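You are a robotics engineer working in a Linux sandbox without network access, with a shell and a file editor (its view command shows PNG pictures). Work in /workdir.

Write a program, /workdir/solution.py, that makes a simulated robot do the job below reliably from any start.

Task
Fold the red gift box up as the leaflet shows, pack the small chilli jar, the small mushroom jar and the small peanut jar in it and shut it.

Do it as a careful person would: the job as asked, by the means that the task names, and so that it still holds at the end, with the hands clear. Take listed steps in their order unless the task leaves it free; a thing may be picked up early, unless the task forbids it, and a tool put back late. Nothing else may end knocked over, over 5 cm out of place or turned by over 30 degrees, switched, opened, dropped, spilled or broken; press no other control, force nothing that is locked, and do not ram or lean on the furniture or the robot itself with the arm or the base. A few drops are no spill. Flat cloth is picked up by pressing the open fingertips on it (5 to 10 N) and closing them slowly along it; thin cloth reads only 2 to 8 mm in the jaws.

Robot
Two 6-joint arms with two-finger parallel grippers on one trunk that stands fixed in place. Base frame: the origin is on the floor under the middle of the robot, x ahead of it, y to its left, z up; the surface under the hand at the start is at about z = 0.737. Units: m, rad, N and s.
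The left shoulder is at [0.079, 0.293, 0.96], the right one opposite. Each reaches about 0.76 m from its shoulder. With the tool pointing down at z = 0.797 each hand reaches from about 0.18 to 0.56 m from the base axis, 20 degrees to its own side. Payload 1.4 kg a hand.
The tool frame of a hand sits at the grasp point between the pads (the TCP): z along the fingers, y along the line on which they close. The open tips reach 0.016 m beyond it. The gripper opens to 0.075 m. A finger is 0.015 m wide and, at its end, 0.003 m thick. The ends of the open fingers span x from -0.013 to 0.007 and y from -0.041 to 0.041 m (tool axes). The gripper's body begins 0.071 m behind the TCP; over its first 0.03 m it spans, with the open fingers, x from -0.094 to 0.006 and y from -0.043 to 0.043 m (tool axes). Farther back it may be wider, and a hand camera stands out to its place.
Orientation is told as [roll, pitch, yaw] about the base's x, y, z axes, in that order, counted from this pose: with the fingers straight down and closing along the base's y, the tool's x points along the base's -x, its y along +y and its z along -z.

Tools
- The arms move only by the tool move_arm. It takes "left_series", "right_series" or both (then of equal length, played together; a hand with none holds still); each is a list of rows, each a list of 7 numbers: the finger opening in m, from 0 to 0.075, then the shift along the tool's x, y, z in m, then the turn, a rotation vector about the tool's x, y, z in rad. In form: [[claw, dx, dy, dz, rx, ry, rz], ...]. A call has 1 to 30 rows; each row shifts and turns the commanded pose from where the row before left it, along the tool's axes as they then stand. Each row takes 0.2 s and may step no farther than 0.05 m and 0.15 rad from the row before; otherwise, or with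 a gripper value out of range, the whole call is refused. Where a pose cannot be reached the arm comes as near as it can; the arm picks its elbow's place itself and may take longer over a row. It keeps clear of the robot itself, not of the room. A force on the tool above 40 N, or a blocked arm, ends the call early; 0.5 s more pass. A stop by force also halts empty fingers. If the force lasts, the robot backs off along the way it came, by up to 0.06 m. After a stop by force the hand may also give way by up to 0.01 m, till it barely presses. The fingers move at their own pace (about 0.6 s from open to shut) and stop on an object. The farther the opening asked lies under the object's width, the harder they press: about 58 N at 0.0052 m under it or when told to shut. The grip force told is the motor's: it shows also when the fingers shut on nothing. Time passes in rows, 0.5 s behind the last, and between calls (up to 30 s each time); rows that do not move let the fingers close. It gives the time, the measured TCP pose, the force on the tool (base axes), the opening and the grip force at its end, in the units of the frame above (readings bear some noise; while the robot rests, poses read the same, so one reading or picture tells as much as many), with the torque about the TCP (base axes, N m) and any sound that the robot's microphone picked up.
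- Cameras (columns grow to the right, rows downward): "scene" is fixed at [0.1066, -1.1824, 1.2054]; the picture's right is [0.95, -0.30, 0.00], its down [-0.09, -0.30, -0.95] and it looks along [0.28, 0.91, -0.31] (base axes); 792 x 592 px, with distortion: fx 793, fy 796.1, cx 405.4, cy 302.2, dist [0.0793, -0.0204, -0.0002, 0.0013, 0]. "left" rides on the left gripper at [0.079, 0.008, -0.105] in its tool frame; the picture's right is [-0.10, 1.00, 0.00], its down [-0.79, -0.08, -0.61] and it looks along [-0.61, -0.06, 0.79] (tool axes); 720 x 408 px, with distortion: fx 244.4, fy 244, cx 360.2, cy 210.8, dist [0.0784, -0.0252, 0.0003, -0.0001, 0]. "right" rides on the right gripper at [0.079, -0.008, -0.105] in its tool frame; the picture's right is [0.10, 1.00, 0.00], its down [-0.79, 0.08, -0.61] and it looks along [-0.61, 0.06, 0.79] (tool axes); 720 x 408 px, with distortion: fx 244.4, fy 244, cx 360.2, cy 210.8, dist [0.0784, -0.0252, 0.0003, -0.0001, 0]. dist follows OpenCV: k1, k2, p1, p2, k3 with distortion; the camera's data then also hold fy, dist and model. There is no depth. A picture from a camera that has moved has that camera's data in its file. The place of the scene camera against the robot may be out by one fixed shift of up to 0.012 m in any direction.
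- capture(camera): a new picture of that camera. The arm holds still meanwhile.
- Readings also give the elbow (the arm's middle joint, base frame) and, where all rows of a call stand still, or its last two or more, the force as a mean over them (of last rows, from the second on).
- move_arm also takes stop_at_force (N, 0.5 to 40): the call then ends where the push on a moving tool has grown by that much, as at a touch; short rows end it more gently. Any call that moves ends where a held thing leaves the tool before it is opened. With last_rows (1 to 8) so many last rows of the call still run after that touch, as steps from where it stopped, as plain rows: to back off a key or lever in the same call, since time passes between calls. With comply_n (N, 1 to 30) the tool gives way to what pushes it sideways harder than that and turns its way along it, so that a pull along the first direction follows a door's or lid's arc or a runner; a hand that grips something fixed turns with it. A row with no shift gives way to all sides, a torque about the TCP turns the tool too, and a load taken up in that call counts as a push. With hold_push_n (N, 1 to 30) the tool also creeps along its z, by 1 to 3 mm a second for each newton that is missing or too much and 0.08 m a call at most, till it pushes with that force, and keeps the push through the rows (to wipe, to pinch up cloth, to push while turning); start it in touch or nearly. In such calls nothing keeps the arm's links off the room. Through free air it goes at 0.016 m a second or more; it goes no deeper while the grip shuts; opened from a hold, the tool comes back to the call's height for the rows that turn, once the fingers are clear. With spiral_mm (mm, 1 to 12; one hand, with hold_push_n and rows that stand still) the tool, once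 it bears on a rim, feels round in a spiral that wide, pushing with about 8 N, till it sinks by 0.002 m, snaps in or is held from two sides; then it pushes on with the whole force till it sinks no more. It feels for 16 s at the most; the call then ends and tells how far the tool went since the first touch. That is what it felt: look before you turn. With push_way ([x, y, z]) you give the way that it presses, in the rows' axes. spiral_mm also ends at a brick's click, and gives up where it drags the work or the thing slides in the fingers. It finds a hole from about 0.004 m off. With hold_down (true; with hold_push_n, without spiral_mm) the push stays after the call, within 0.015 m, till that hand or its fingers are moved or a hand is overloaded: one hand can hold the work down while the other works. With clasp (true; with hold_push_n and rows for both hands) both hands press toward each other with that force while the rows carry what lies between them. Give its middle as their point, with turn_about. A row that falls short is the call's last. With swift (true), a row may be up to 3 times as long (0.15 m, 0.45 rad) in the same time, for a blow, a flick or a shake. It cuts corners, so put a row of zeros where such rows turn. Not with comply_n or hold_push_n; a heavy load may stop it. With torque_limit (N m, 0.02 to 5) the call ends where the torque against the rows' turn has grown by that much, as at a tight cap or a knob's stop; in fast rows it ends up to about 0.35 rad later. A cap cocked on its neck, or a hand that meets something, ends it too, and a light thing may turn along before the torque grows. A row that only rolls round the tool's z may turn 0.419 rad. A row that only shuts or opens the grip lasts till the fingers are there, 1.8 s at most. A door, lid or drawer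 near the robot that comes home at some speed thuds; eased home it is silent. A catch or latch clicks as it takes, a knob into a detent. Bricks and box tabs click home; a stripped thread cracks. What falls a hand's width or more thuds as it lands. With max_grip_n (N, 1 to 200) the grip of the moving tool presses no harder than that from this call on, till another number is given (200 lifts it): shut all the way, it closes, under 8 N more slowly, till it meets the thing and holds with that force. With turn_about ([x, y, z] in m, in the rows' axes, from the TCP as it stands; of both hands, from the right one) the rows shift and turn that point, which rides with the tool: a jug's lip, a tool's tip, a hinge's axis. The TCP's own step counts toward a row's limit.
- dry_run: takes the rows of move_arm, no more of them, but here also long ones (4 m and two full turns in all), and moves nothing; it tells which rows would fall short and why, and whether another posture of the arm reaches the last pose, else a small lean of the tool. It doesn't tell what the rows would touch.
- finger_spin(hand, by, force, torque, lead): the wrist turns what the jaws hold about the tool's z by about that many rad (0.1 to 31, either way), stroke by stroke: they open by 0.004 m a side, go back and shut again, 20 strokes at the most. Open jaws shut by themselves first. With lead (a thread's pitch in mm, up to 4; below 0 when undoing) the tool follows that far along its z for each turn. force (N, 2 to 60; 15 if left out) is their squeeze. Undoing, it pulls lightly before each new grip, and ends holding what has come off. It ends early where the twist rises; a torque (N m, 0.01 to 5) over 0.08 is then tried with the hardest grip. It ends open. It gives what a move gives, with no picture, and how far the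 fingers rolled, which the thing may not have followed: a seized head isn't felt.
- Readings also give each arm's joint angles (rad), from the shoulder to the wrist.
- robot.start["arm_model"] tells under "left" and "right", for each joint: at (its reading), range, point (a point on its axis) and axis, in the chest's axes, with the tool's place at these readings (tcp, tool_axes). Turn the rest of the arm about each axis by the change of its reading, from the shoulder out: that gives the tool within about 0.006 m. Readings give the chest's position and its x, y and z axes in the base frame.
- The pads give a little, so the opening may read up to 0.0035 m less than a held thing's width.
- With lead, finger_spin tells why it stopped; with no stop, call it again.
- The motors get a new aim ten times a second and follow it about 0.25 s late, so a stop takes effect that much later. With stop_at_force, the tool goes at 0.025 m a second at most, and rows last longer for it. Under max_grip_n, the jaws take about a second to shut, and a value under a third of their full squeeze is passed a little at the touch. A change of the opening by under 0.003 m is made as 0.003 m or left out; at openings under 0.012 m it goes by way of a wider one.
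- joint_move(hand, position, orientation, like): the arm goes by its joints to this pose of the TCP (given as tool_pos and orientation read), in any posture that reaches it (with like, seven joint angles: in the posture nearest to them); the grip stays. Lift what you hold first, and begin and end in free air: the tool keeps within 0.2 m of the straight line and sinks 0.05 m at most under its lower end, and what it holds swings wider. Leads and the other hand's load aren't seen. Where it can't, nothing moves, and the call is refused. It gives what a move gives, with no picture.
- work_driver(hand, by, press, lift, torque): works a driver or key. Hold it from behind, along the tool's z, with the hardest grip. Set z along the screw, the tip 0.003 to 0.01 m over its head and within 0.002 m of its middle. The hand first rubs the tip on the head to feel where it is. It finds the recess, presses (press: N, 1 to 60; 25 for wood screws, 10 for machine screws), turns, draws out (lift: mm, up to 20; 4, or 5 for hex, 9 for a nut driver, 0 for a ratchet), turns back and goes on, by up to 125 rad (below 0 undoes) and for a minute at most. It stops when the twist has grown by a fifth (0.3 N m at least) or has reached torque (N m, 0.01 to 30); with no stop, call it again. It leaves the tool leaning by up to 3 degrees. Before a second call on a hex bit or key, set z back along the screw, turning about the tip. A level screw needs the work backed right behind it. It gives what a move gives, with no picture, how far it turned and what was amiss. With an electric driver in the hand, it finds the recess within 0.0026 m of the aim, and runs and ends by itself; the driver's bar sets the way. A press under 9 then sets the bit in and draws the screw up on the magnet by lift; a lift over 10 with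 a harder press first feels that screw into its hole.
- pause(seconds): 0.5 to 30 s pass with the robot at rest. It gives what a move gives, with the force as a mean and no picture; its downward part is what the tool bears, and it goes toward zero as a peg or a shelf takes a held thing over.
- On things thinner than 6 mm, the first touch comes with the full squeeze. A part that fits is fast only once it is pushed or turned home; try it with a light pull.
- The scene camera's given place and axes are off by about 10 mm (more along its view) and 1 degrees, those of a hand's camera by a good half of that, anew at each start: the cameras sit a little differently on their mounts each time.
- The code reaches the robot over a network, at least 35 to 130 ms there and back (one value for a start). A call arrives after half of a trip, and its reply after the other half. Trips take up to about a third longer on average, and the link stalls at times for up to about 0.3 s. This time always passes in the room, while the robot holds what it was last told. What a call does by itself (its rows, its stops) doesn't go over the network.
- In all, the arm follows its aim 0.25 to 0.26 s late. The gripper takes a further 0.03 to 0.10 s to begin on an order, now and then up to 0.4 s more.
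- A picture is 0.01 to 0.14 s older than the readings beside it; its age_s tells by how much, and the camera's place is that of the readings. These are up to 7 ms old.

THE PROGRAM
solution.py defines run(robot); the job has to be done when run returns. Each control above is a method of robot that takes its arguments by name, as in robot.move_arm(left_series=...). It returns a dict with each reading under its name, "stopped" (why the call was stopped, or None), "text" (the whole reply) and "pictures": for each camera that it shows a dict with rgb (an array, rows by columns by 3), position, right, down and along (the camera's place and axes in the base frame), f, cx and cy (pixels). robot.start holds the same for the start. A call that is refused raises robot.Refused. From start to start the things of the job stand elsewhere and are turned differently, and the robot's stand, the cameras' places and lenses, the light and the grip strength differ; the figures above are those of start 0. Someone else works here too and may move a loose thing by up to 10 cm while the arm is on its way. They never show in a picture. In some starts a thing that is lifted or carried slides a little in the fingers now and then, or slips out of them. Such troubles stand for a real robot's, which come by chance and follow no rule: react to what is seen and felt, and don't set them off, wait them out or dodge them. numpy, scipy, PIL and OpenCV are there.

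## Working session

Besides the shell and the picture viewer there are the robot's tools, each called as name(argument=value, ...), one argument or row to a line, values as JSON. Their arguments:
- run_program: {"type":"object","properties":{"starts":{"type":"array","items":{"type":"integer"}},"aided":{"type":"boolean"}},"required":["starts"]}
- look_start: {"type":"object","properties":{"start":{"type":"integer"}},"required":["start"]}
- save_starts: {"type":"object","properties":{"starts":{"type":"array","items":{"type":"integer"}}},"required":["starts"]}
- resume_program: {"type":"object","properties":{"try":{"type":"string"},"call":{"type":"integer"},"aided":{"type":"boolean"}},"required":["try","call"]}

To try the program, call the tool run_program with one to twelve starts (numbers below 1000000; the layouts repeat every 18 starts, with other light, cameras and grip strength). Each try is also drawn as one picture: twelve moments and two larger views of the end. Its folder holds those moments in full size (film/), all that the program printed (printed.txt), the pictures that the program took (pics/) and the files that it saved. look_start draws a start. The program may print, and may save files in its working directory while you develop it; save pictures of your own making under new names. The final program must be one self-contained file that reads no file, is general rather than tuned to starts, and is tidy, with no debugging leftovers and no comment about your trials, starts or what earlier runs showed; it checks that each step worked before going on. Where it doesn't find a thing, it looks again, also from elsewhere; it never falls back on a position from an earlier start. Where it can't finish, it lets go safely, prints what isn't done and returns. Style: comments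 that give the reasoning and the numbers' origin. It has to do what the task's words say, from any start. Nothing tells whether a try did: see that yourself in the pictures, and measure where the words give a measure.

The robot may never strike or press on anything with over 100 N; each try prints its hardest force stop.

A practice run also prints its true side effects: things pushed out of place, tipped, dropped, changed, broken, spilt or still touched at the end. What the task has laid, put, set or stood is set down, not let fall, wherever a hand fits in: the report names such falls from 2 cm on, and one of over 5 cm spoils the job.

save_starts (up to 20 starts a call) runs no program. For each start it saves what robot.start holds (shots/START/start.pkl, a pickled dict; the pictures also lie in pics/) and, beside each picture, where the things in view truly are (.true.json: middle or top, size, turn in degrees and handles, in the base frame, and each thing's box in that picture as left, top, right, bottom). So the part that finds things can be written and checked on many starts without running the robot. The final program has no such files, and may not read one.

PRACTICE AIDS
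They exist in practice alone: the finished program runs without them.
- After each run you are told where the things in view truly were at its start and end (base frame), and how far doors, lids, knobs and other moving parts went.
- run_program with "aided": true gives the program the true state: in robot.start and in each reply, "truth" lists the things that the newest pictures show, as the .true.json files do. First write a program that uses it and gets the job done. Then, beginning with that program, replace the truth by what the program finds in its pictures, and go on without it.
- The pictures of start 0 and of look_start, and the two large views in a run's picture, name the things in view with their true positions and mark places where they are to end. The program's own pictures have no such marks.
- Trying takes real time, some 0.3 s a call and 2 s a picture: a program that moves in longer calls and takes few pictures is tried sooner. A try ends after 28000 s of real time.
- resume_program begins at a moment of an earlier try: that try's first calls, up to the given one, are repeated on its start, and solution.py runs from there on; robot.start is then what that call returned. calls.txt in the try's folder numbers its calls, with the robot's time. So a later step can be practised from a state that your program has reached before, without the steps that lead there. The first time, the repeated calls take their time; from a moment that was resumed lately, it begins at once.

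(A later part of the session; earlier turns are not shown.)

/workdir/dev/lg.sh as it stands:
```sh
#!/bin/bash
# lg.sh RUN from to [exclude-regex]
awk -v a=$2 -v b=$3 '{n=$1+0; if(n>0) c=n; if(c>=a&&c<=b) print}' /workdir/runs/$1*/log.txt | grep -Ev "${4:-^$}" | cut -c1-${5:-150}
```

run_program(
  starts=[19,35,28,29],
  aided=true,
)

```text
start 19: the program ran to its end; ended at 647 s after 461 calls; force stops 0; side effects: none; picture: runs/092_start19/film.png
truly, at the start (base frame, m): red gift box middle [0.379, 0.052, 0.749], turned -111.0 degrees; small chilli jar middle [0.373, 0.349, 0.767], turned 21.0 degrees; red gift box inside top [0.383, 0.051, 0.751], turned -111.0 degrees; small mushroom jar middle [0.726, 0.118, 0.767], turned -60.0 degrees; small peanut jar middle [0.432, -0.334, 0.767], turned 82.0 degrees; red gift box front wall middle [0.292, 0.087, 0.749], turned to 0.0 degrees (shut 90.0, open 0.0); red gift box left front ear middle [0.34, 0.205, 0.749], turned to -0.0 degrees (shut 90.0, open 0.0); red gift box right wall top middle [0.316, -0.108, 0.749], turned to 0.0 degrees (shut 90.0, open 0.0); red gift box right inner wall middle [0.303, -0.14, 0.749], turned to 0.0 degrees (shut 90.0, open 0.0); red gift box right outer wall middle [0.329, -0.074, 0.749], turned to 0.0 degrees (shut 90.0, open 0.0); red gift box left outer wall middle [0.429, 0.179, 0.749], turned to 0.0 degrees (shut 90.0, open 0.0); red gift box left wall top middle [0.442, 0.212, 0.749], turned to 0.0 degrees (shut 90.0, open 0.0); red gift box right front ear middle [0.246, -0.032, 0.749], turned to -0.0 degrees (shut 90.0, open 0.0); red gift box right back ear middle [0.419, -0.1, 0.749], turned to 0.0 degrees (shut 90.0, open 0.0);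 red gift box left inner wall middle [0.455, 0.245, 0.749], turned to 0.0 degrees (shut 90.0, open 0.0); red gift box back wall middle [0.467, 0.018, 0.749], turned to -0.0 degrees (shut 90.0, open 0.0)
truly, at the end (base frame, m): red gift box middle [0.32, -0.03, 0.75], turned -148.0 degrees; small chilli jar middle [0.383, 0.383, 0.767], turned 25.0 degrees; red gift box inside top [0.322, -0.034, 0.751], turned -148.0 degrees; small mushroom jar middle [0.611, 0.181, 0.767], turned -58.0 degrees; small peanut jar middle [0.46, -0.409, 0.767], turned 72.0 degrees; red gift box right lid wing middle [0.297, -0.213, 0.845], turned to 1.4 degrees (shut 90.0, open 0.0); red gift box tuck flap middle [0.425, -0.198, 0.914], turned to -0.0 degrees (shut 90.0, open 0.0); red gift box lid middle [0.396, -0.151, 0.844], turned to 3.6 degrees (shut 90.0, open 0.0); red gift box right back ear middle [0.268, -0.136, 0.791], turned to 88.1 degrees (shut 90.0, open 0.0); red gift box right inner wall middle [0.208, -0.1, 0.829], turned to 30.3 degrees (shut 90.0, open 0.0); red gift box back wall middle [0.364, -0.101, 0.774], turned to 47.6 degrees (shut 90.0, open 0.0); red gift box right wall top middle [0.193, -0.11, 0.799], turned to 48.6 degrees (shut 90.0, open 0.0); red gift box left front ear middle [0.385, 0.061, 0.786], turned to 81.4 degrees (shut 90.0, open 0.0); red gift box left lid wing middle [0.494, -0.09, 0.845], turned to 0.0 degrees (shut 90.0, open 0.0); red gift box right outer wall middle [0.213, -0.098, 0.772], turned to 44.4 degrees (shut 90.0, open 0.0); red gift box front wall middle [0.283, 0.028, 0.781], turned to 76.6 degrees (shut 90.0, open 0.0)
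truly, parts that move: red gift box front wall turns from 90 (shut) to 0 (open) degrees: 0 at the start, 0 to 137.4 on the way, 76.6 at the end; red gift box left front ear turns from 90 (shut) to 0 (open) degrees: -0 at the start, -3.7 to 172 on the way, 81.4 at the end; red gift box right wall top turns from 90 (shut) to 0 (open) degrees: 0 at the start, -0.1 to 98.8 on the way, 48.6 at the end; red gift box right inner wall turns from 90 (shut) to 0 (open) degrees: 0 at the start, 0 to 63.9 on the way, 30.3 at the end; red gift box right outer wall turns from 90 (shut) to 0 (open) degrees: 0 at the start, -5.4 to 90.4 on the way, 44.4 at the end; red gift box left outer wall turns from 90 (shut) to 0 (open) degrees: 0 at the start, -2.1 to 1.7 on the way, 0.1 at the end; red gift box left wall top turns from 90 (shut) to 0 (open) degrees: 0 at the start, -0.3 to 1.1 on the way, 0.2 at the end; red gift box right front ear turns from 90 (shut) to 0 (open) degrees: -0 at the start, -3.1 to 171.9 on the way, 88 at the end
Could not move the jars aside: a move ended early: stopped in row 1 (left hand): the held thing left the tool; the commanded pose is now the measured one. Trying again.
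24 fail a move ended early: stopped in row 1 (left hand): the held thing left the tool; the commanded pose is now the measured one clear_table:130 park:123 set_down:101 follow:316 Le(0,-1,26)F(11,9,-28) Re(-0,11,3)F(-1,-0,2)
Could not fold the right wall: the tabs of the right wall did not click home. Trying again.
369 fail the tabs of the right wall did not click home right_side:384 fold_side:359 seat_side:343 Le(0,-8,-0)F(0,2,-18) Re(2,1,-0)F(-0,-1,0) fw=88 bw=86 lfe=86 rfe=88 rbe=88 row=52 rwt=48 riw=30 box(1,-15,0,2,1)
Could not fold the right wall: the back wall does not stand upright. Trying again.
403 fail the back wall does not stand upright right_side:382 draw_back:242 Le(-1,2,-1)F(0,-1,-1) Re(2,0,-0)F(-1,0,-1) bw=84 l=8 rlw=-1 box(-4,0,0,-0,0)
Could not fold the right wall: the back wall does not stand upright. Trying again.
443 fail the back wall does not stand upright right_side:382 draw_back:242 Le(-1,-0,-1)F(0,0,-0) Re(6,4,0)F(-1,-2,-0) bw=80 l=7 row=42 rlw=-4 box(-6,5,0,-1,0)
Could not fold the right wall: the right hand does not reach [ 302. -203.  857.]. Trying again.
452 fail the right hand does not reach [ 302. -203.  857.] right_side:382 draw_back:230 hop:82 fly:324 Le(-1,-0,-1)F(0,0,0) Re(-1,-2,1)F(-0,0,-1)
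Failed('it failed again and again') [('work', 214)]
460 fail Le(-1,-1,-1)F(0,-0,-0) Re(0,-1,1)F(-0,0,-1)

start 35: the program ran to its end; ended at 96 s after 64 calls; force stops 0; side effects: none; picture: runs/092_start35/film.png
truly, at the start (base frame, m): red gift box middle [0.252, -0.152, 0.746], turned -94.0 degrees; small chilli jar middle [0.243, 0.198, 0.764], turned 48.0 degrees; red gift box inside top [0.256, -0.153, 0.748], turned -94.0 degrees; small mushroom jar middle [0.437, 0.044, 0.764], turned 142.0 degrees; small peanut jar middle [0.316, -0.466, 0.764], turned -3.0 degrees; red gift box left wall top middle [0.264, 0.019, 0.746], turned to 0.0 degrees (shut 90.0, open 0.0); red gift box left inner wall middle [0.267, 0.054, 0.746], turned to 0.0 degrees (shut 90.0, open 0.0); red gift box right back ear middle [0.335, -0.286, 0.746], turned to 0.0 degrees (shut 90.0, open 0.0); red gift box left outer wall middle [0.262, -0.017, 0.746], turned to 0.0 degrees (shut 90.0, open 0.0); red gift box right outer wall middle [0.242, -0.288, 0.746], turned to 0.0 degrees (shut 90.0, open 0.0); red gift box right wall top middle [0.239, -0.324, 0.746], turned to 0.0 degrees (shut 90.0, open 0.0); red gift box left back ear middle [0.354, -0.032, 0.746], turned to 0.0 degrees (shut 90.0, open 0.0); red gift box right inner wall middle [0.237, -0.359, 0.746], turned to 0.0 degrees (shut 90.0, open 0.0); red gift box right lid wing middle [0.43, -0.282, 0.746], turned to 0.0 degrees (shut 90.0, open 0.0); red gift box left front ear middle [0.169, -0.018, 0.746], turned to -0.0 degrees (shut 90.0, open 0.0); red gift box back wall middle [0.346, -0.159, 0.746], turned to -0.0 degrees (shut 90.0, open 0.0)
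truly, at the end (base frame, m): red gift box middle [0.252, -0.152, 0.746], turned -94.0 degrees; small chilli jar middle [0.243, 0.198, 0.764], turned 48.0 degrees; red gift box inside top [0.256, -0.153, 0.748], turned -94.0 degrees; small mushroom jar middle [0.437, 0.044, 0.764], turned 142.0 degrees; small peanut jar middle [0.316, -0.466, 0.764], turned -3.0 degrees; red gift box right back ear middle [0.335, -0.286, 0.746], turned to 0.0 degrees (shut 90.0, open 0.0); red gift box right lid wing middle [0.43, -0.282, 0.746], turned to 0.0 degrees (shut 90.0, open 0.0); red gift box right outer wall middle [0.242, -0.288, 0.746], turned to 0.0 degrees (shut 90.0, open 0.0); red gift box back wall middle [0.346, -0.159, 0.746], turned to -0.0 degrees (shut 90.0, open 0.0); red gift box lid middle [0.438, -0.166, 0.746], turned to -0.0 degrees (shut 90.0, open 0.0); red gift box right wall top middle [0.239, -0.324, 0.746], turned to 0.0 degrees (shut 90.0, open 0.0); red gift box right inner wall middle [0.237, -0.359, 0.746], turned to 0.0 degrees (shut 90.0, open 0.0); red gift box tuck flap middle [0.526, -0.173, 0.746], turned to -0.0 degrees (shut 90.0, open 0.0); red gift box right front ear middle [0.15, -0.273, 0.746], turned to -0.0 degrees (shut 90.0, open 0.0); red gift box left lid wing middle [0.447, -0.05, 0.746], turned to 0.0 degrees (shut 90.0, open 0.0); red gift box left inner wall middle [0.267, 0.054, 0.746], turned to 0.0 degrees (shut 90.0, open 0.0)
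truly, parts that move: red gift box left wall top turns from 90 (shut) to 0 (open) degrees: 0 at the start, 0 to 0 on the way, 0 at the end; red gift box left inner wall turns from 90 (shut) to 0 (open) degrees: 0 at the start, 0 to 0 on the way, 0 at the end; red gift box right back ear turns from 90 (shut) to 0 (open) degrees: 0 at the start, 0 to 0 on the way, 0 at the end; red gift box left outer wall turns from 90 (shut) to 0 (open) degrees: 0 at the start, 0 to 0 on the way, 0 at the end; red gift box right outer wall turns from 90 (shut) to 0 (open) degrees: 0 at the start, 0 to 0 on the way, 0 at the end; red gift box right wall top turns from 90 (shut) to 0 (open) degrees: 0 at the start, 0 to 0 on the way, 0 at the end; red gift box left back ear turns from 90 (shut) to 0 (open) degrees: 0 at the start, 0 to 0 on the way, 0 at the end; red gift box right inner wall turns from 90 (shut) to 0 (open) degrees: 0 at the start, 0 to 0 on the way, 0 at the end
Could not find the box and the jars: the right hand does not reach [ 280. -300.  890.]. Trying again.
21 fail the right hand does not reach [ 280. -300.  890.] begin:161 seek_jars:56 seek_jars:41 take_pose:34 Le(-1,-0,0)F(0,0,-0) Re(0,2,1)F(1,-0,-1)
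35 fail the right hand does not reach [ 280. -300.  890.] begin:161 seek_jars:56 seek_jars:41 take_pose:34 Le(0,-1,1)F(0,0,-0) Re(1,1,-1)F(-0,-0,0) box(3,-1,0,-0,0)
49 fail the right hand does not reach [ 280. -300.  890.] begin:161 seek_jars:56 seek_jars:41 take_pose:34 Le(-0,-2,-2)F(-0,0,1) Re(0,2,1)F(0,-0,-1)
Failed('the right hand does not reach [ 280. -300.  890.]') [('work', 221), ('recover', 114), ('recover', 205), ('seek_jars', 56), ('seek_jars', 41), ('take_pose', 34), ('fly', 324), ('move', 252), ('plan', 174)]
63 fail Le(1,-1,-0)F(0,0,-1) Re(-0,2,0)F(0,-0,-1)

start 28: the program ran to its end; ended at 850 s after 568 calls; force stops 0; side effects: none; picture: runs/092_start28/film.png
truly, at the start (base frame, m): red gift box middle [0.465, 0.117, 0.746], turned -120.0 degrees; small chilli jar middle [0.67, 0.375, 0.764], turned -90.0 degrees; red gift box inside top [0.469, 0.115, 0.747], turned -120.0 degrees; small mushroom jar middle [0.54, 0.442, 0.764], turned -132.0 degrees; small peanut jar middle [0.468, -0.259, 0.764], turned -10.0 degrees; red gift box right inner wall middle [0.36, -0.061, 0.746], turned to 0.0 degrees (shut 90.0, open 0.0); red gift box right wall top middle [0.378, -0.031, 0.746], turned to 0.0 degrees (shut 90.0, open 0.0); red gift box right front ear middle [0.321, 0.055, 0.746], turned to -0.0 degrees (shut 90.0, open 0.0); red gift box right outer wall middle [0.397, 0.0, 0.746], turned to 0.0 degrees (shut 90.0, open 0.0); red gift box right back ear middle [0.481, -0.039, 0.746], turned to 0.0 degrees (shut 90.0, open 0.0); red gift box front wall middle [0.385, 0.165, 0.746], turned to 0.0 degrees (shut 90.0, open 0.0); red gift box right lid wing middle [0.568, -0.078, 0.746], turned to 0.0 degrees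 (shut 90.0, open 0.0); red gift box back wall middle [0.547, 0.07, 0.746], turned to -0.0 degrees (shut 90.0, open 0.0); red gift box left front ear middle [0.45, 0.274, 0.746], turned to -0.0 degrees (shut 90.0, open 0.0); red gift box lid middle [0.626, 0.023, 0.746], turned to -0.0 degrees (shut 90.0, open 0.0)
truly, at the end (base frame, m): red gift box right wall top middle [0.394, -0.109, 0.811], turned to 90.0 degrees (shut 90.0, open 0.0); red gift box left wall top middle [0.382, 0.091, 0.811], turned to 91.3 degrees (shut 90.0, open 0.0); red gift box right outer wall middle [0.394, -0.112, 0.779], turned to 89.6 degrees (shut 90.0, open 0.0); red gift box left outer wall middle [0.382, 0.094, 0.779], turned to 89.6 degrees (shut 90.0, open 0.0); red gift box right lid wing middle [0.394, -0.101, 0.784], turned to 90.6 degrees (shut 90.0, open 0.0); red gift box right inner wall middle [0.394, -0.105, 0.779], turned to 89.4 degrees (shut 90.0, open 0.0); red gift box left lid wing middle [0.383, 0.083, 0.784], turned to 90.5 degrees (shut 90.0, open 0.0); red gift box left inner wall middle [0.383, 0.087, 0.779], turned to 88.1 degrees (shut 90.0, open 0.0); red gift box lid middle [0.388, -0.009, 0.809], turned to 91.0 degrees (shut 90.0, open 0.0); red gift box front wall middle [0.326, -0.013, 0.778], turned to 89.2 degrees (shut 90.0, open 0.0); red gift box tuck flap middle [0.329, -0.013, 0.777], turned to 88.6 degrees (shut 90.0, open 0.0); red gift box back wall middle [0.449, -0.006, 0.779], turned to 91.2 degrees (shut 90.0, open 0.0)
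truly, parts that move: red gift box right inner wall turns from 90 (shut) to 0 (open) degrees: 0 at the start, 0 to 110.6 on the way, 89.4 at the end; red gift box right wall top turns from 90 (shut) to 0 (open) degrees: 0 at the start, -0.2 to 99.3 on the way, 90 at the end; red gift box right front ear turns from 90 (shut) to 0 (open) degrees: -0 at the start, -2.7 to 172 on the way, 89.5 at the end; red gift box right outer wall turns from 90 (shut) to 0 (open) degrees: 0 at the start, -5.5 to 90.4 on the way, 89.6 at the end; red gift box right back ear turns from 90 (shut) to 0 (open) degrees: 0 at the start, 0 to 172 on the way, 89.5 at the end; red gift box front wall turns from 90 (shut) to 0 (open) degrees: 0 at the start, 0 to 136.9 on the way, 89.2 at the end; red gift box right lid wing turns from 90 (shut) to 0 (open) degrees: 0 at the start, -2.5 to 172 on the way, 90.6 at the end; red gift box back wall turns from 90 (shut) to 0 (open) degrees: -0 at the start, -0.2 to 91.2 on the way, 91.2 at the end
Could not tuck the flap in: the right hand does not reach [458.  15. 964.]. Trying again.
522 fail the right hand does not reach [458.  15. 964.] tuck:124 follow:316 move:252 plan:174 Le(-2,-1,-2)F(0,1,2) Re(-7,-9,-43)F(-2,-2,27) f=55
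DONE 568 1572

start 29: the program ran to its end; ended at 904 s after 626 calls; force stops 0; side effects: none; picture: runs/092_start29/film.png
truly, at the start (base frame, m): red gift box middle [0.441, -0.157, 0.735], turned -113.0 degrees; small chilli jar middle [0.446, 0.192, 0.753], turned 92.0 degrees; red gift box inside top [0.444, -0.159, 0.736], turned -113.0 degrees; small mushroom jar middle [0.659, 0.085, 0.753], turned 166.0 degrees; small peanut jar middle [0.325, -0.524, 0.753], turned -92.0 degrees; red gift box right front ear middle [0.306, -0.239, 0.735], turned to -0.0 degrees (shut 90.0, open 0.0); red gift box right outer wall middle [0.388, -0.283, 0.735], turned to 0.0 degrees (shut 90.0, open 0.0); red gift box right wall top middle [0.374, -0.316, 0.735], turned to 0.0 degrees (shut 90.0, open 0.0); red gift box front wall middle [0.354, -0.121, 0.735], turned to 0.0 degrees (shut 90.0, open 0.0); red gift box right inner wall middle [0.361, -0.348, 0.735], turned to 0.0 degrees (shut 90.0, open 0.0); red gift box left front ear middle [0.404, -0.004, 0.735], turned to -0.0 degrees (shut 90.0, open 0.0); red gift box right back ear middle [0.477, -0.311, 0.735], turned to 0.0 degrees (shut 90.0, open 0.0); red gift box back wall middle [0.528, -0.194, 0.735], turned to -0.0 degrees (shut 90.0, open 0.0); red gift box left outer wall middle [0.493, -0.032, 0.735], turned to 0.0 degrees (shut 90.0, open 0.0); red gift box left wall top middle [0.507, 0.001, 0.735], turned to 0.0 degrees (shut 90.0, open 0.0); red gift box left inner wall middle [0.521, 0.034, 0.735], turned to 0.0 degrees (shut 90.0, open 0.0)
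truly, at the end (base frame, m): red gift box right wall top middle [0.416, -0.105, 0.8], turned to 90.7 degrees (shut 90.0, open 0.0); red gift box left wall top middle [0.412, 0.095, 0.8], turned to 90.1 degrees (shut 90.0, open 0.0); red gift box right outer wall middle [0.416, -0.109, 0.768], turned to 89.6 degrees (shut 90.0, open 0.0); red gift box right lid wing middle [0.416, -0.098, 0.773], turned to 89.1 degrees (shut 90.0, open 0.0); red gift box right inner wall middle [0.416, -0.102, 0.768], turned to 88.6 degrees (shut 90.0, open 0.0); red gift box left outer wall middle [0.412, 0.098, 0.768], turned to 89.6 degrees (shut 90.0, open 0.0); red gift box left lid wing middle [0.413, 0.087, 0.773], turned to 90.1 degrees (shut 90.0, open 0.0); red gift box left inner wall middle [0.412, 0.091, 0.768], turned to 89.2 degrees (shut 90.0, open 0.0); red gift box lid middle [0.414, -0.005, 0.798], turned to 91.0 degrees (shut 90.0, open 0.0); red gift box front wall middle [0.352, -0.006, 0.767], turned to 89.2 degrees (shut 90.0, open 0.0); red gift box tuck flap middle [0.355, -0.006, 0.766], turned to 88.6 degrees (shut 90.0, open 0.0); red gift box back wall middle [0.475, -0.004, 0.768], turned to 91.2 degrees (shut 90.0, open 0.0)
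truly, parts that move: red gift box right front ear turns from 90 (shut) to 0 (open) degrees: -0 at the start, -3.2 to 172 on the way, 89.5 at the end; red gift box right outer wall turns from 90 (shut) to 0 (open) degrees: 0 at the start, -5.4 to 90.4 on the way, 89.6 at the end; red gift box right wall top turns from 90 (shut) to 0 (open) degrees: 0 at the start, -0.2 to 99.1 on the way, 90.7 at the end; red gift box front wall turns from 90 (shut) to 0 (open) degrees: 0 at the start, 0 to 137.3 on the way, 89.2 at the end; red gift box right inner wall turns from 90 (shut) to 0 (open) degrees: 0 at the start, 0 to 110.8 on the way, 88.6 at the end; red gift box left front ear turns from 90 (shut) to 0 (open) degrees: -0 at the start, -4.1 to 172 on the way, 89.5 at the end; red gift box right back ear turns from 90 (shut) to 0 (open) degrees: 0 at the start, 0 to 172 on the way, 89.5 at the end; red gift box back wall turns from 90 (shut) to 0 (open) degrees: -0 at the start, -0.2 to 91.2 on the way, 91.2 at the end
Could not fold the front wall: the left hand does not reach [322.  87. 770.]. Trying again.
200 fail the left hand does not reach [322.  87. 770.] raise_front:153 flip_front:164 hop:83 fly:324 Le(-0,3,-1)F(3,-5,-4) Re(-1,1,5)F(-0,1,-6) fw=58 bw=44 rfe=45 box(1,-0,0,-0,0)
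DONE 626 1681
```

```bash
cd /workdir; dev/lg.sh 092_start19 15 75 '^$' 200; echo ...; dev/lg.sh 092_start19 285 461 '^$' 190
```

```text
15 survey 10 1.5 Le(4,8,3)F(-0,-0,1) Re(0,11,3)F(-1,-0,2)
gauge [ 4.5  4.1 -0.1] 0.7
jars c(376,354)e(2,1) m(731,125)e(1,-1) p(440,-329)e(-1,-0)
15 == move the jars aside t=49/11
18 jar seen [-0.5  0.   0. ] Le(0,1,0)F(0,-0,-0)
21 jar 44.2 Le(1,1,1)F(0,-0,-0)
    ## 24 move_arm 39.7 stopped in row 1 (left hand): the held thing left the tool; the commanded pose is now the measured one
24 fail a move ended early: stopped in row 1 (left hand): the held thing left the tool; the commanded pose is now the measured one clear_table:130 park:123 set_down:101 follow:316 Le(0,-1,26)F(11,9,-2
34 track (382,56,-21) e(-1.2,-0.4,0.1) 0.4s
jars c(386,388)e(3,1) m(729,126)e(-1,-0) p(440,-328)e(-1,1)
41 == move the jars aside t=103/63
44 jar seen [ 0.  -1.2  0. ] Re(-0,-1,2)F(1,0,-2)
47 jar 44.9 Re(3,0,1)F(-0,0,-0)
52 jar down Re(1,-1,1)F(1,0,-4)
55 == move the jars aside t=121/80
58 jar seen [ 4.3 -2.8  0. ] Le(2,2,5)F(1,-0,-1)
61 jar 44.9 Le(-3,-0,-4)F(1,0,-1)
66 jar down Le(0,0,-0)F(1,0,-4)
69 == lay the blank straight t=144/99
...
285 ear 30 Le(1,-3,3)F(-1,0,0) lfe=88 lbe=24
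286 ear 60 Le(1,1,-1)F(-1,-0,1) lbe=46 box(1,-1,0,0,2)
287 ear 90 Le(-1,1,-2)F(-1,-0,1) lbe=82 row=2
288 ear 120 Le(-2,-2,-2)F(-0,0,1) bw=42 lbe=122 row=-0 box(1,-1,0,0,0)
289 ear 150 Le(-1,2,-0)F(0,0,0) bw=37 lbe=151
290 ear 176 Le(2,5,1)F(2,-2,-3) bw=26 lbe=172
296 track (388,-3,-0) e(-1.3,0.1,-0.1) fw=61 bw=35 l=2 lfe=91/88 lbe=91/89 1.3s
296 == fold the right wall t=692/424 fw=61 bw=26 lfe=88 lbe=89
302 pinch 2.0 Re(1,-0,-0)F(-1,-1,-2) bw=35
307 drawn Re(-0,0,1)F(-0,-0,-0) bw=86 box(1,1,0,-1,1)
309 track (387,-3,-1) e(-1.6,-1.3,0.0) fw=61/61 bw=85/86 l=4/3 0.6s
315 drawn Le(-2,-2,-1)F(3,0,-14) fw=58
317 drawn Le(-2,-0,2)F(5,-1,-15)
318 eased Le(0,0,1)F(1,-0,-7)
322 backed Le(1,-1,3)F(-2,1,-7)
323 pinch 2.1 Le(1,-1,3)F(-1,1,-8) lfe=91 lbe=90
328 track (388,-0,-2) e(0.5,1.3,-0.4) fw=89/88 bw=86/87 l=3/3 0.6s
332 down Le(0,-1,0)F(-1,0,-17) Re(1,-0,0)F(-0,0,-5) fw=88 box(-1,-1,0,0,0)
333 push Re(0,-3,0)F(-0,6,-3)
334 pry 7 Re(1,-0,1)F(-0,5,1) row=3
335 pry 18 Re(0,-0,3)F(-0,5,-1) rwt=8 riw=8
336 pry 68 Re(-1,7,-3)F(0,2,-0) row=8 rwt=53 riw=13
340 track (389,-1,-2) e(1.3,0.7,-0.5) fw=89/88 bw=86/87 l=3/3 rwt=21 0.7s
343 raise Re(1,3,4)F(-0,-1,1) row=1 rwt=24 riw=1
344 raise Re(2,2,-1)F(-1,-1,1) row=12 rwt=33 riw=4
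345 raise Re(1,-3,-1)F(-1,1,0) row=32 rwt=38
346 raise Re(-0,0,0)F(-0,0,0) row=55 rwt=44 riw=8
347 raise Re(-1,-1,-1)F(1,1,-2) row=75 rwt=46
348 roll 55.4 54.6 Re(-1,2,1)F(-0,-1,-1) row=88 rwt=61 riw=11
349 roll 58.0 57.5 Re(7,1,26)F(8,8,-17) rfe=90 rbe=90 row=90 rwt=64 box(2,2,0,2,0)
350 roll 49.7 49.6 Re(15,5,38)F(13,10,-26) rwt=75 box(5,3,0,4,0)
351 roll 41.7 41.6 Re(16,9,39)F(10,4,-21) rwt=90
352 roll 39.0 38.9 Re(17,12,40)F(9,2,-20) lfe=89 row=88 rwt=98 riw=14
353 roll 19.5 Re(17,11,49)F(14,2,-28)
354 seat shut 0.0 Re(36,18,43)F(3,4,-17) lfe=86 lbe=88 row=90 rwt=83 riw=6 box(16,8,0,9,0)
355 seat 0.0 Re(43,21,43)F(-0,3,-29) rwt=99 riw=8
356 seat open Re(42,26,44)F(2,3,-31)
358 seat shut 0.0 Re(32,27,39)F(1,0,-12) row=86 rwt=93 riw=17
359 seat 0.0 Re(-5,24,-2)F(2,-6,-20) row=89 rwt=98 riw=63 box(7,-4,0,5,0)
360 seat open Re(-7,30,-1)F(3,-7,-20)
362 seat shut 0.0 Re(2,14,4)F(-0,-4,1) riw=59 box(5,-12,0,4,1)
363 seat 0.0 Re(-5,15,-3)F(2,-3,-23) riw=63 box(2,-13,0,3,0)
364 seat open Re(-7,23,-1)F(4,-4,-25)
369 fail the tabs of the right wall did not click home right_side:384 fold_side:359 seat_side:343 Le(0,-8,-0)F(0,2,-18) Re(2,1,-0)F(-0,-1,0) fw=88 bw=86 lfe=86 rfe=88 rbe=88 row=52 rwt=48 ri
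378 track (381,-11,-4) e(-1.2,-0.6,-0.1) fw=82 bw=44 l=5 row=40/40 rwt=28/49 riw=51/30 rlw=1/1 2.8s
378 == fold the right wall t=934/534 fw=77 bw=46 lfe=81 row=40 box(1,1,0,0,0)
386 pinch 2.0 Re(-1,1,0)F(-0,1,-0) rlw=12 box(1,3,0,-1,1)
390 drawn Re(-0,0,1)F(1,0,-0) bw=84 l=8 rlw=-0 box(-1,5,0,-1,0)
392 track (382,-8,-5) e(1.1,-1.5,0.5) fw=78/77 bw=85/84 l=7/8 row=40/41 rwt=28/49 riw=52/30 rlw=-1/-0 0.9s
394 drawn Re(0,0,-0)F(1,0,-1) box(-4,1,0,-1,0)
396 track (379,-7,-5) e(0.4,-0.7,0.4) fw=77/77 bw=84/84 l=7/8 row=41/41 rwt=27/49 riw=52/30 rlw=-2/-0 0.7s
400 drawn Re(-1,0,-0)F(-1,-0,-1) box(-8,1,0,-1,0)
402 track (373,-6,-5) e(1.2,-0.6,0.6) fw=78/77 bw=84/84 l=7/8 row=37/41 rwt=28/49 riw=53/30 rlw=-2/-1 0.7s
403 fail the back wall does not stand upright right_side:382 draw_back:242 Le(-1,2,-1)F(0,-1,-1) Re(2,0,-0)F(-1,0,-1) bw=84 l=8 rlw=-1 box(-4,0,0,-0,0)
412 track (325,-7,-27) e(-1.3,1.2,-0.1) fw=78 bw=51 l=-1/4 row=42/41 rwt=25/49 riw=53/30 rlw=-2/-0 2.9s
412 == fold the right wall t=997/569 bw=48 l=4 box(2,-0,0,0,0)
420 pinch 2.0 Re(1,0,1)F(-0,0,-0) rlw=10 box(-1,2,0,-1,1)
426 drawn Re(0,1,2)F(-0,0,-1) bw=78 l=8 rlw=-0 box(-5,3,0,-2,0)
428 track (320,-5,-29) e(-1.6,-2.3,0.3) fw=77/77 bw=79/78 l=6/8 row=41/41 rwt=25/49 riw=54/30 rlw=-3/-0 3.5s
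433 drawn Re(-1,1,1)F(-0,1,-3) rlw=-3 box(-16,5,0,-2,0)
435 track (308,4,-30) e(-0.3,-2.7,0.7) fw=77 bw=79/78 l=5/8 row=37/41 rwt=26/49 riw=55/30 rlw=-3/-3 3.2s
440 drawn Re(0,1,1)F(-0,-0,-3) rlw=-5 box(-10,6,0,-3,0)
442 track (302,12,-33) e(-0.5,-2.7,0.8) fw=77 bw=80/78 l=5/8 row=35/41 rwt=25/49 riw=55/30 rlw=-4/-5 3.2s
443 fail the back wall does not stand upright right_side:382 draw_back:242 Le(-1,-0,-1)F(0,0,-0) Re(6,4,0)F(-1,-2,-0) bw=80 l=7 row=42 rlw=-4 box(-6,5,0,-1,0)
452 track (324,-28,-57) e(-2.2,-0.9,0.1) fw=76/77 bw=46/48 l=5/4 row=42/44 rwt=35/49 riw=47/30 rlw=3/1 13.1s
452 == fold the right wall t=1108/619 bw=48 l=4 row=44 rlw=1 box(0,2,0,-0,0)
452 fail the right hand does not reach [ 302. -203.  857.] right_side:382 draw_back:230 hop:82 fly:324 Le(-1,-0,-1)F(0,0,0) Re(-1,-2,1)F(-0,0,-1)
460 track (324,-29,-57) e(-2.2,-2.5,0.4) fw=75/77 bw=47/48 l=4/4 row=40/44 rwt=48/49 riw=34/30 rlw=4/1 8.6s
460 == fold the right wall t=1133/638
Failed('it failed again and again') [('work', 214)]
460 fail Le(-1,-1,-1)F(0,-0,-0) Re(0,-1,1)F(-0,0,-1)
```

```bash
cd /workdir; dev/lg.sh 092_start28 505 570 '^$' 190; echo ...; dev/lg.sh 092_start29 160 262 'pry|down|push' 190; echo ...;  dev/lg.sh 092_start29 590 630 '^$' 150;  grep -hE "seat|heard" runs/092_start2[89]/log.txt | cut -c1-120
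```

```text
508 pinch 2.3 Le(-2,-3,-1)F(0,1,-14) Re(-2,-0,-0)F(0,0,-0)
511 flap Re(-0,-1,-1)F(5,2,-1) bw=85 l=-18 f=100
520 track (410,3,-0) e(1.4,0.5,-0.1) l=-6 f=49 0.8s
520 == tuck the flap in t=1469/784 bw=89 l=-6 f=50
522 fail the right hand does not reach [458.  15. 964.] tuck:124 follow:316 move:252 plan:174 Le(-2,-1,-2)F(0,1,2) Re(-7,-9,-43)F(-2,-2,27) f=55
531 track (410,4,0) e(1.1,1.2,0.6) l=-0/-3 f=48/50 0.6s
531 == tuck the flap in t=1491/802 l=-3 f=50
535 tuck Re(7,0,4)F(0,0,-4) bw=91 l=38 f=88
537 track (410,1,-0) e(0.4,-1.9,0.2) l=41/38 f=88/88 0.5s
541 tuck Le(-2,0,-1)F(0,0,-14) Re(-1,1,2)F(2,-0,-4) l=46 f=97 box(-2,2,0,-0,0)
544 tuck Re(-2,-0,-0)F(4,-0,-3) l=52 f=111
545 tuck Re(3,-1,-2)F(4,-0,-3) f=121
550 tuck Re(9,3,4)F(-2,-0,-2) l=49 f=127 box(-4,2,0,-0,0)
555 tuck Re(4,4,3)F(-3,0,-5) l=62 f=124
560 tuck Re(5,3,4)F(-4,-0,-8) l=68
561 tuck Re(1,1,3)F(0,0,-1) l=63 f=104
563 tuck Re(6,3,6)F(-1,-0,-2) box(-35,-2,0,4,0)
564 tuck Re(-3,1,-0)F(-1,-0,-13) l=91 f=89 box(-39,-5,0,4,0)
568 track (375,-4,4) e(1.4,-0.1,0.5) l=89/91 f=97/89 1.0s
568 == None t=1572/849 bw=91 l=91 f=89 box(-1,0,0,-0,0)
DONE 568 1572
...
164 slid Le(-2,1,-1)F(3,-0,-8) Re(3,-0,0)F(3,0,-7) box(-3,-2,0,1,0)
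168 track (417,-1,1) e(-0.3,0.9,0.2) bw=43 l=3 rbe=26/29 0.8s
183 track (415,-2,1) e(-1.6,0.1,0.1) bw=44/44 l=2/3 rfe=28/29 rbe=26 0.7s
188 pinch 2.3 Re(-2,-0,1)F(1,2,-2) rfe=36 box(2,-0,0,-0,0)
191 lift 10 Le(0,1,-0)F(-0,-1,-1) Re(3,3,2)F(0,1,-2) fw=9 rfe=44 box(6,4,0,0,0)
192 lift 34 Re(8,1,5)F(-1,1,-2) fw=31 rfe=47 box(9,6,0,1,1)
193 lift 58 Re(0,5,4)F(-1,-1,-1) fw=58 box(-1,7,0,1,0)
197 lifted rfe=45 box(-4,5,0,2,0)
199 track (410,4,3) e(-1.0,0.3,0.2) fw=57/58 bw=44/44 l=4 rfe=48/45 rbe=26/29 0.8s
200 fail the left hand does not reach [322.  87. 770.] raise_front:153 flip_front:164 hop:83 fly:324 Le(-0,3,-1)F(3,-5,-4) Re(-1,1,5)F(-0,1,-6) fw=58 bw=44 rfe=45 box(1,-0,0,-0,0)
210 track (423,7,7) e(-1.7,-0.5,0.3) fw=31 bw=43 l=4 rfe=27/30 rbe=26/29 2.2s
210 == fold the front wall t=513/296 fw=32 rfe=30
219 slid Le(2,2,-1)F(4,-1,-9) Re(-18,-2,1)F(0,-1,-8)
223 track (421,1,-1) e(-1.4,0.2,0.1) fw=31 bw=41 l=5 rfe=28/29 rbe=26/29 1.0s
228 pinch 2.3 Le(0,1,-2)F(-0,-0,0) Re(-1,1,2)F(1,1,-1) rfe=36
230 lift 10 Le(0,1,-2)F(-0,-0,0) Re(-0,1,2)F(0,1,-2) rfe=44 box(4,1,0,-0,0)
231 lift 34 Re(1,1,2)F(0,1,-2) rfe=48
232 lift 58 Re(2,2,4)F(0,-0,-1) fw=57
236 lifted rfe=46
238 track (423,3,-1) e(-1.5,1.2,0.0) fw=58/57 bw=41/43 l=5 rfe=49/46 rbe=25/29 0.8s
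243 pinch 2.7 Le(0,-0,-0)F(-0,0,-0) box(1,-1,0,-0,0)
245 alone Re(-12,-7,-19)F(0,-0,0) rfe=30
247 front 80 Le(19,-3,13)F(-3,2,0) Re(-0,1,-2)F(-0,-1,1) fw=67 box(23,-4,1,-1,6)
248 front 100 Le(1,-3,5)F(-3,2,-0) fw=97 box(2,-3,0,-0,2)
249 front 120 Le(-4,-4,8)F(-3,2,-1) fw=117 low=2 rfe=16 riw=2 box(-2,-5,0,1,3)
250 front 137 Le(-5,-2,4)F(-2,2,-0) fw=136 lfe=-2 rfe=-1 box(-5,-3,0,0,1)
254 set lfe=-4 rfe=-3 box(-2,-1,0,-0,0)
261 track (386,1,1) e(-1.5,0.3,0.4) fw=69 bw=41 l=5 rfe=8/9 rbe=27/29 1.4s
261 == fold the right ears in t=663/367 fw=70 lfe=-1 rfe=9 box(1,-0,0,-0,0)
...
591 tuck Re(10,-1,7)F(1,1,-4) bw=91 l=39 f=86 box(-0,-1,0,-1,0)
593 track (405,5,1) e(0.9,-0.4,0.8) l=43/39 f=83/86 0.4s
597 tuck Le(1,-1,-0)F(-1,1,-14) Re(-1,-2,2)F(3,0,-3) l=50 f=93 box(-0,1,0,-1,0)
602 tuck Re(-1,-3,-2)F(4,1,-2) l=56 f=112 box(2,1,0,0,0)
603 tuck Re(3,-2,0)F(4,1,-3) l=58 f=120
608 tuck Re(12,5,7)F(-2,-1,-1) l=47 f=125 box(-1,-0,0,1,0)
613 tuck Re(4,6,3)F(-3,-2,-4) l=63 f=121
618 tuck Re(3,3,3)F(-5,-4,-4) l=73 f=118 box(-3,-2,0,0,0)
619 tuck Re(1,-0,1)F(-0,-0,1) l=85 f=94 box(-7,-10,0,0,0)
621 tuck Re(-0,0,-1)F(-0,0,1)
622 tuck Re(-2,-1,-1)F(-0,-0,-10) l=91 f=89
626 track (407,-5,2) e(2.0,-0.3,0.2) l=89/91 f=84/89 0.8s
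626 == None t=1681/904 bw=91 l=91 f=89 box(-2,0,0,-0,0)
DONE 626 1681
334 seat shut 8.7 Re(-2,-1,1)F(2,1,-2) riw=111
335 seat 9.1 Re(-4,3,4)F(5,1,-27) rwt=78 riw=102
    ## heard: click, click
336 seat open Re(-3,5,4)F(5,0,-26) rwt=88 riw=92
374 seat shut 8.7 Le(-2,3,2)F(2,-1,-3) lbe=90 lwt=73 liw=107
375 seat 8.7 Le(-5,-2,4)F(5,-1,-27)
    ## heard: click, click
376 seat open Le(-6,-2,1)F(4,-0,-24) lfe=90 lwt=92 liw=87
378 seat 8.7 Le(-5,-0,1)F(3,-0,-18) Re(-6,7,3)F(4,-2,-27) box(4,3,0,-1,0)
379 seat open Re(-6,7,3)F(5,-1,-27) rwt=91 riw=89
396 seat shut 9.1 Re(-3,-1,0)F(1,0,-2) riw=111
397 seat 8.7 Re(-4,2,5)F(4,1,-26) rwt=73 riw=107
    ## heard: click, click
398 seat open Re(-3,3,4)F(4,0,-24) rwt=84 riw=96
434 seat shut 15.6 Le(-2,-1,3)F(3,-0,-4) lfe=90 lbe=90 liw=100
435 seat 15.6 Le(-2,-5,4)F(2,1,-23)
436 seat open Le(-2,-5,3)F(2,1,-23)
438 seat shut 8.7 Le(-1,1,1)F(1,-0,-2) lwt=70 liw=110
    ## heard: click, click
439 seat 9.1 Le(-3,-3,3)F(4,-0,-27) bw=88 lwt=83 liw=97
440 seat open Le(-3,-3,1)F(3,0,-25) lwt=91 liw=89
442 seat 8.4 Le(-2,-1,2)F(3,-1,-19) Re(-10,2,0)F(4,-2,-25)
443 seat open Re(-10,2,1)F(6,-1,-28) rwt=91 riw=89
```

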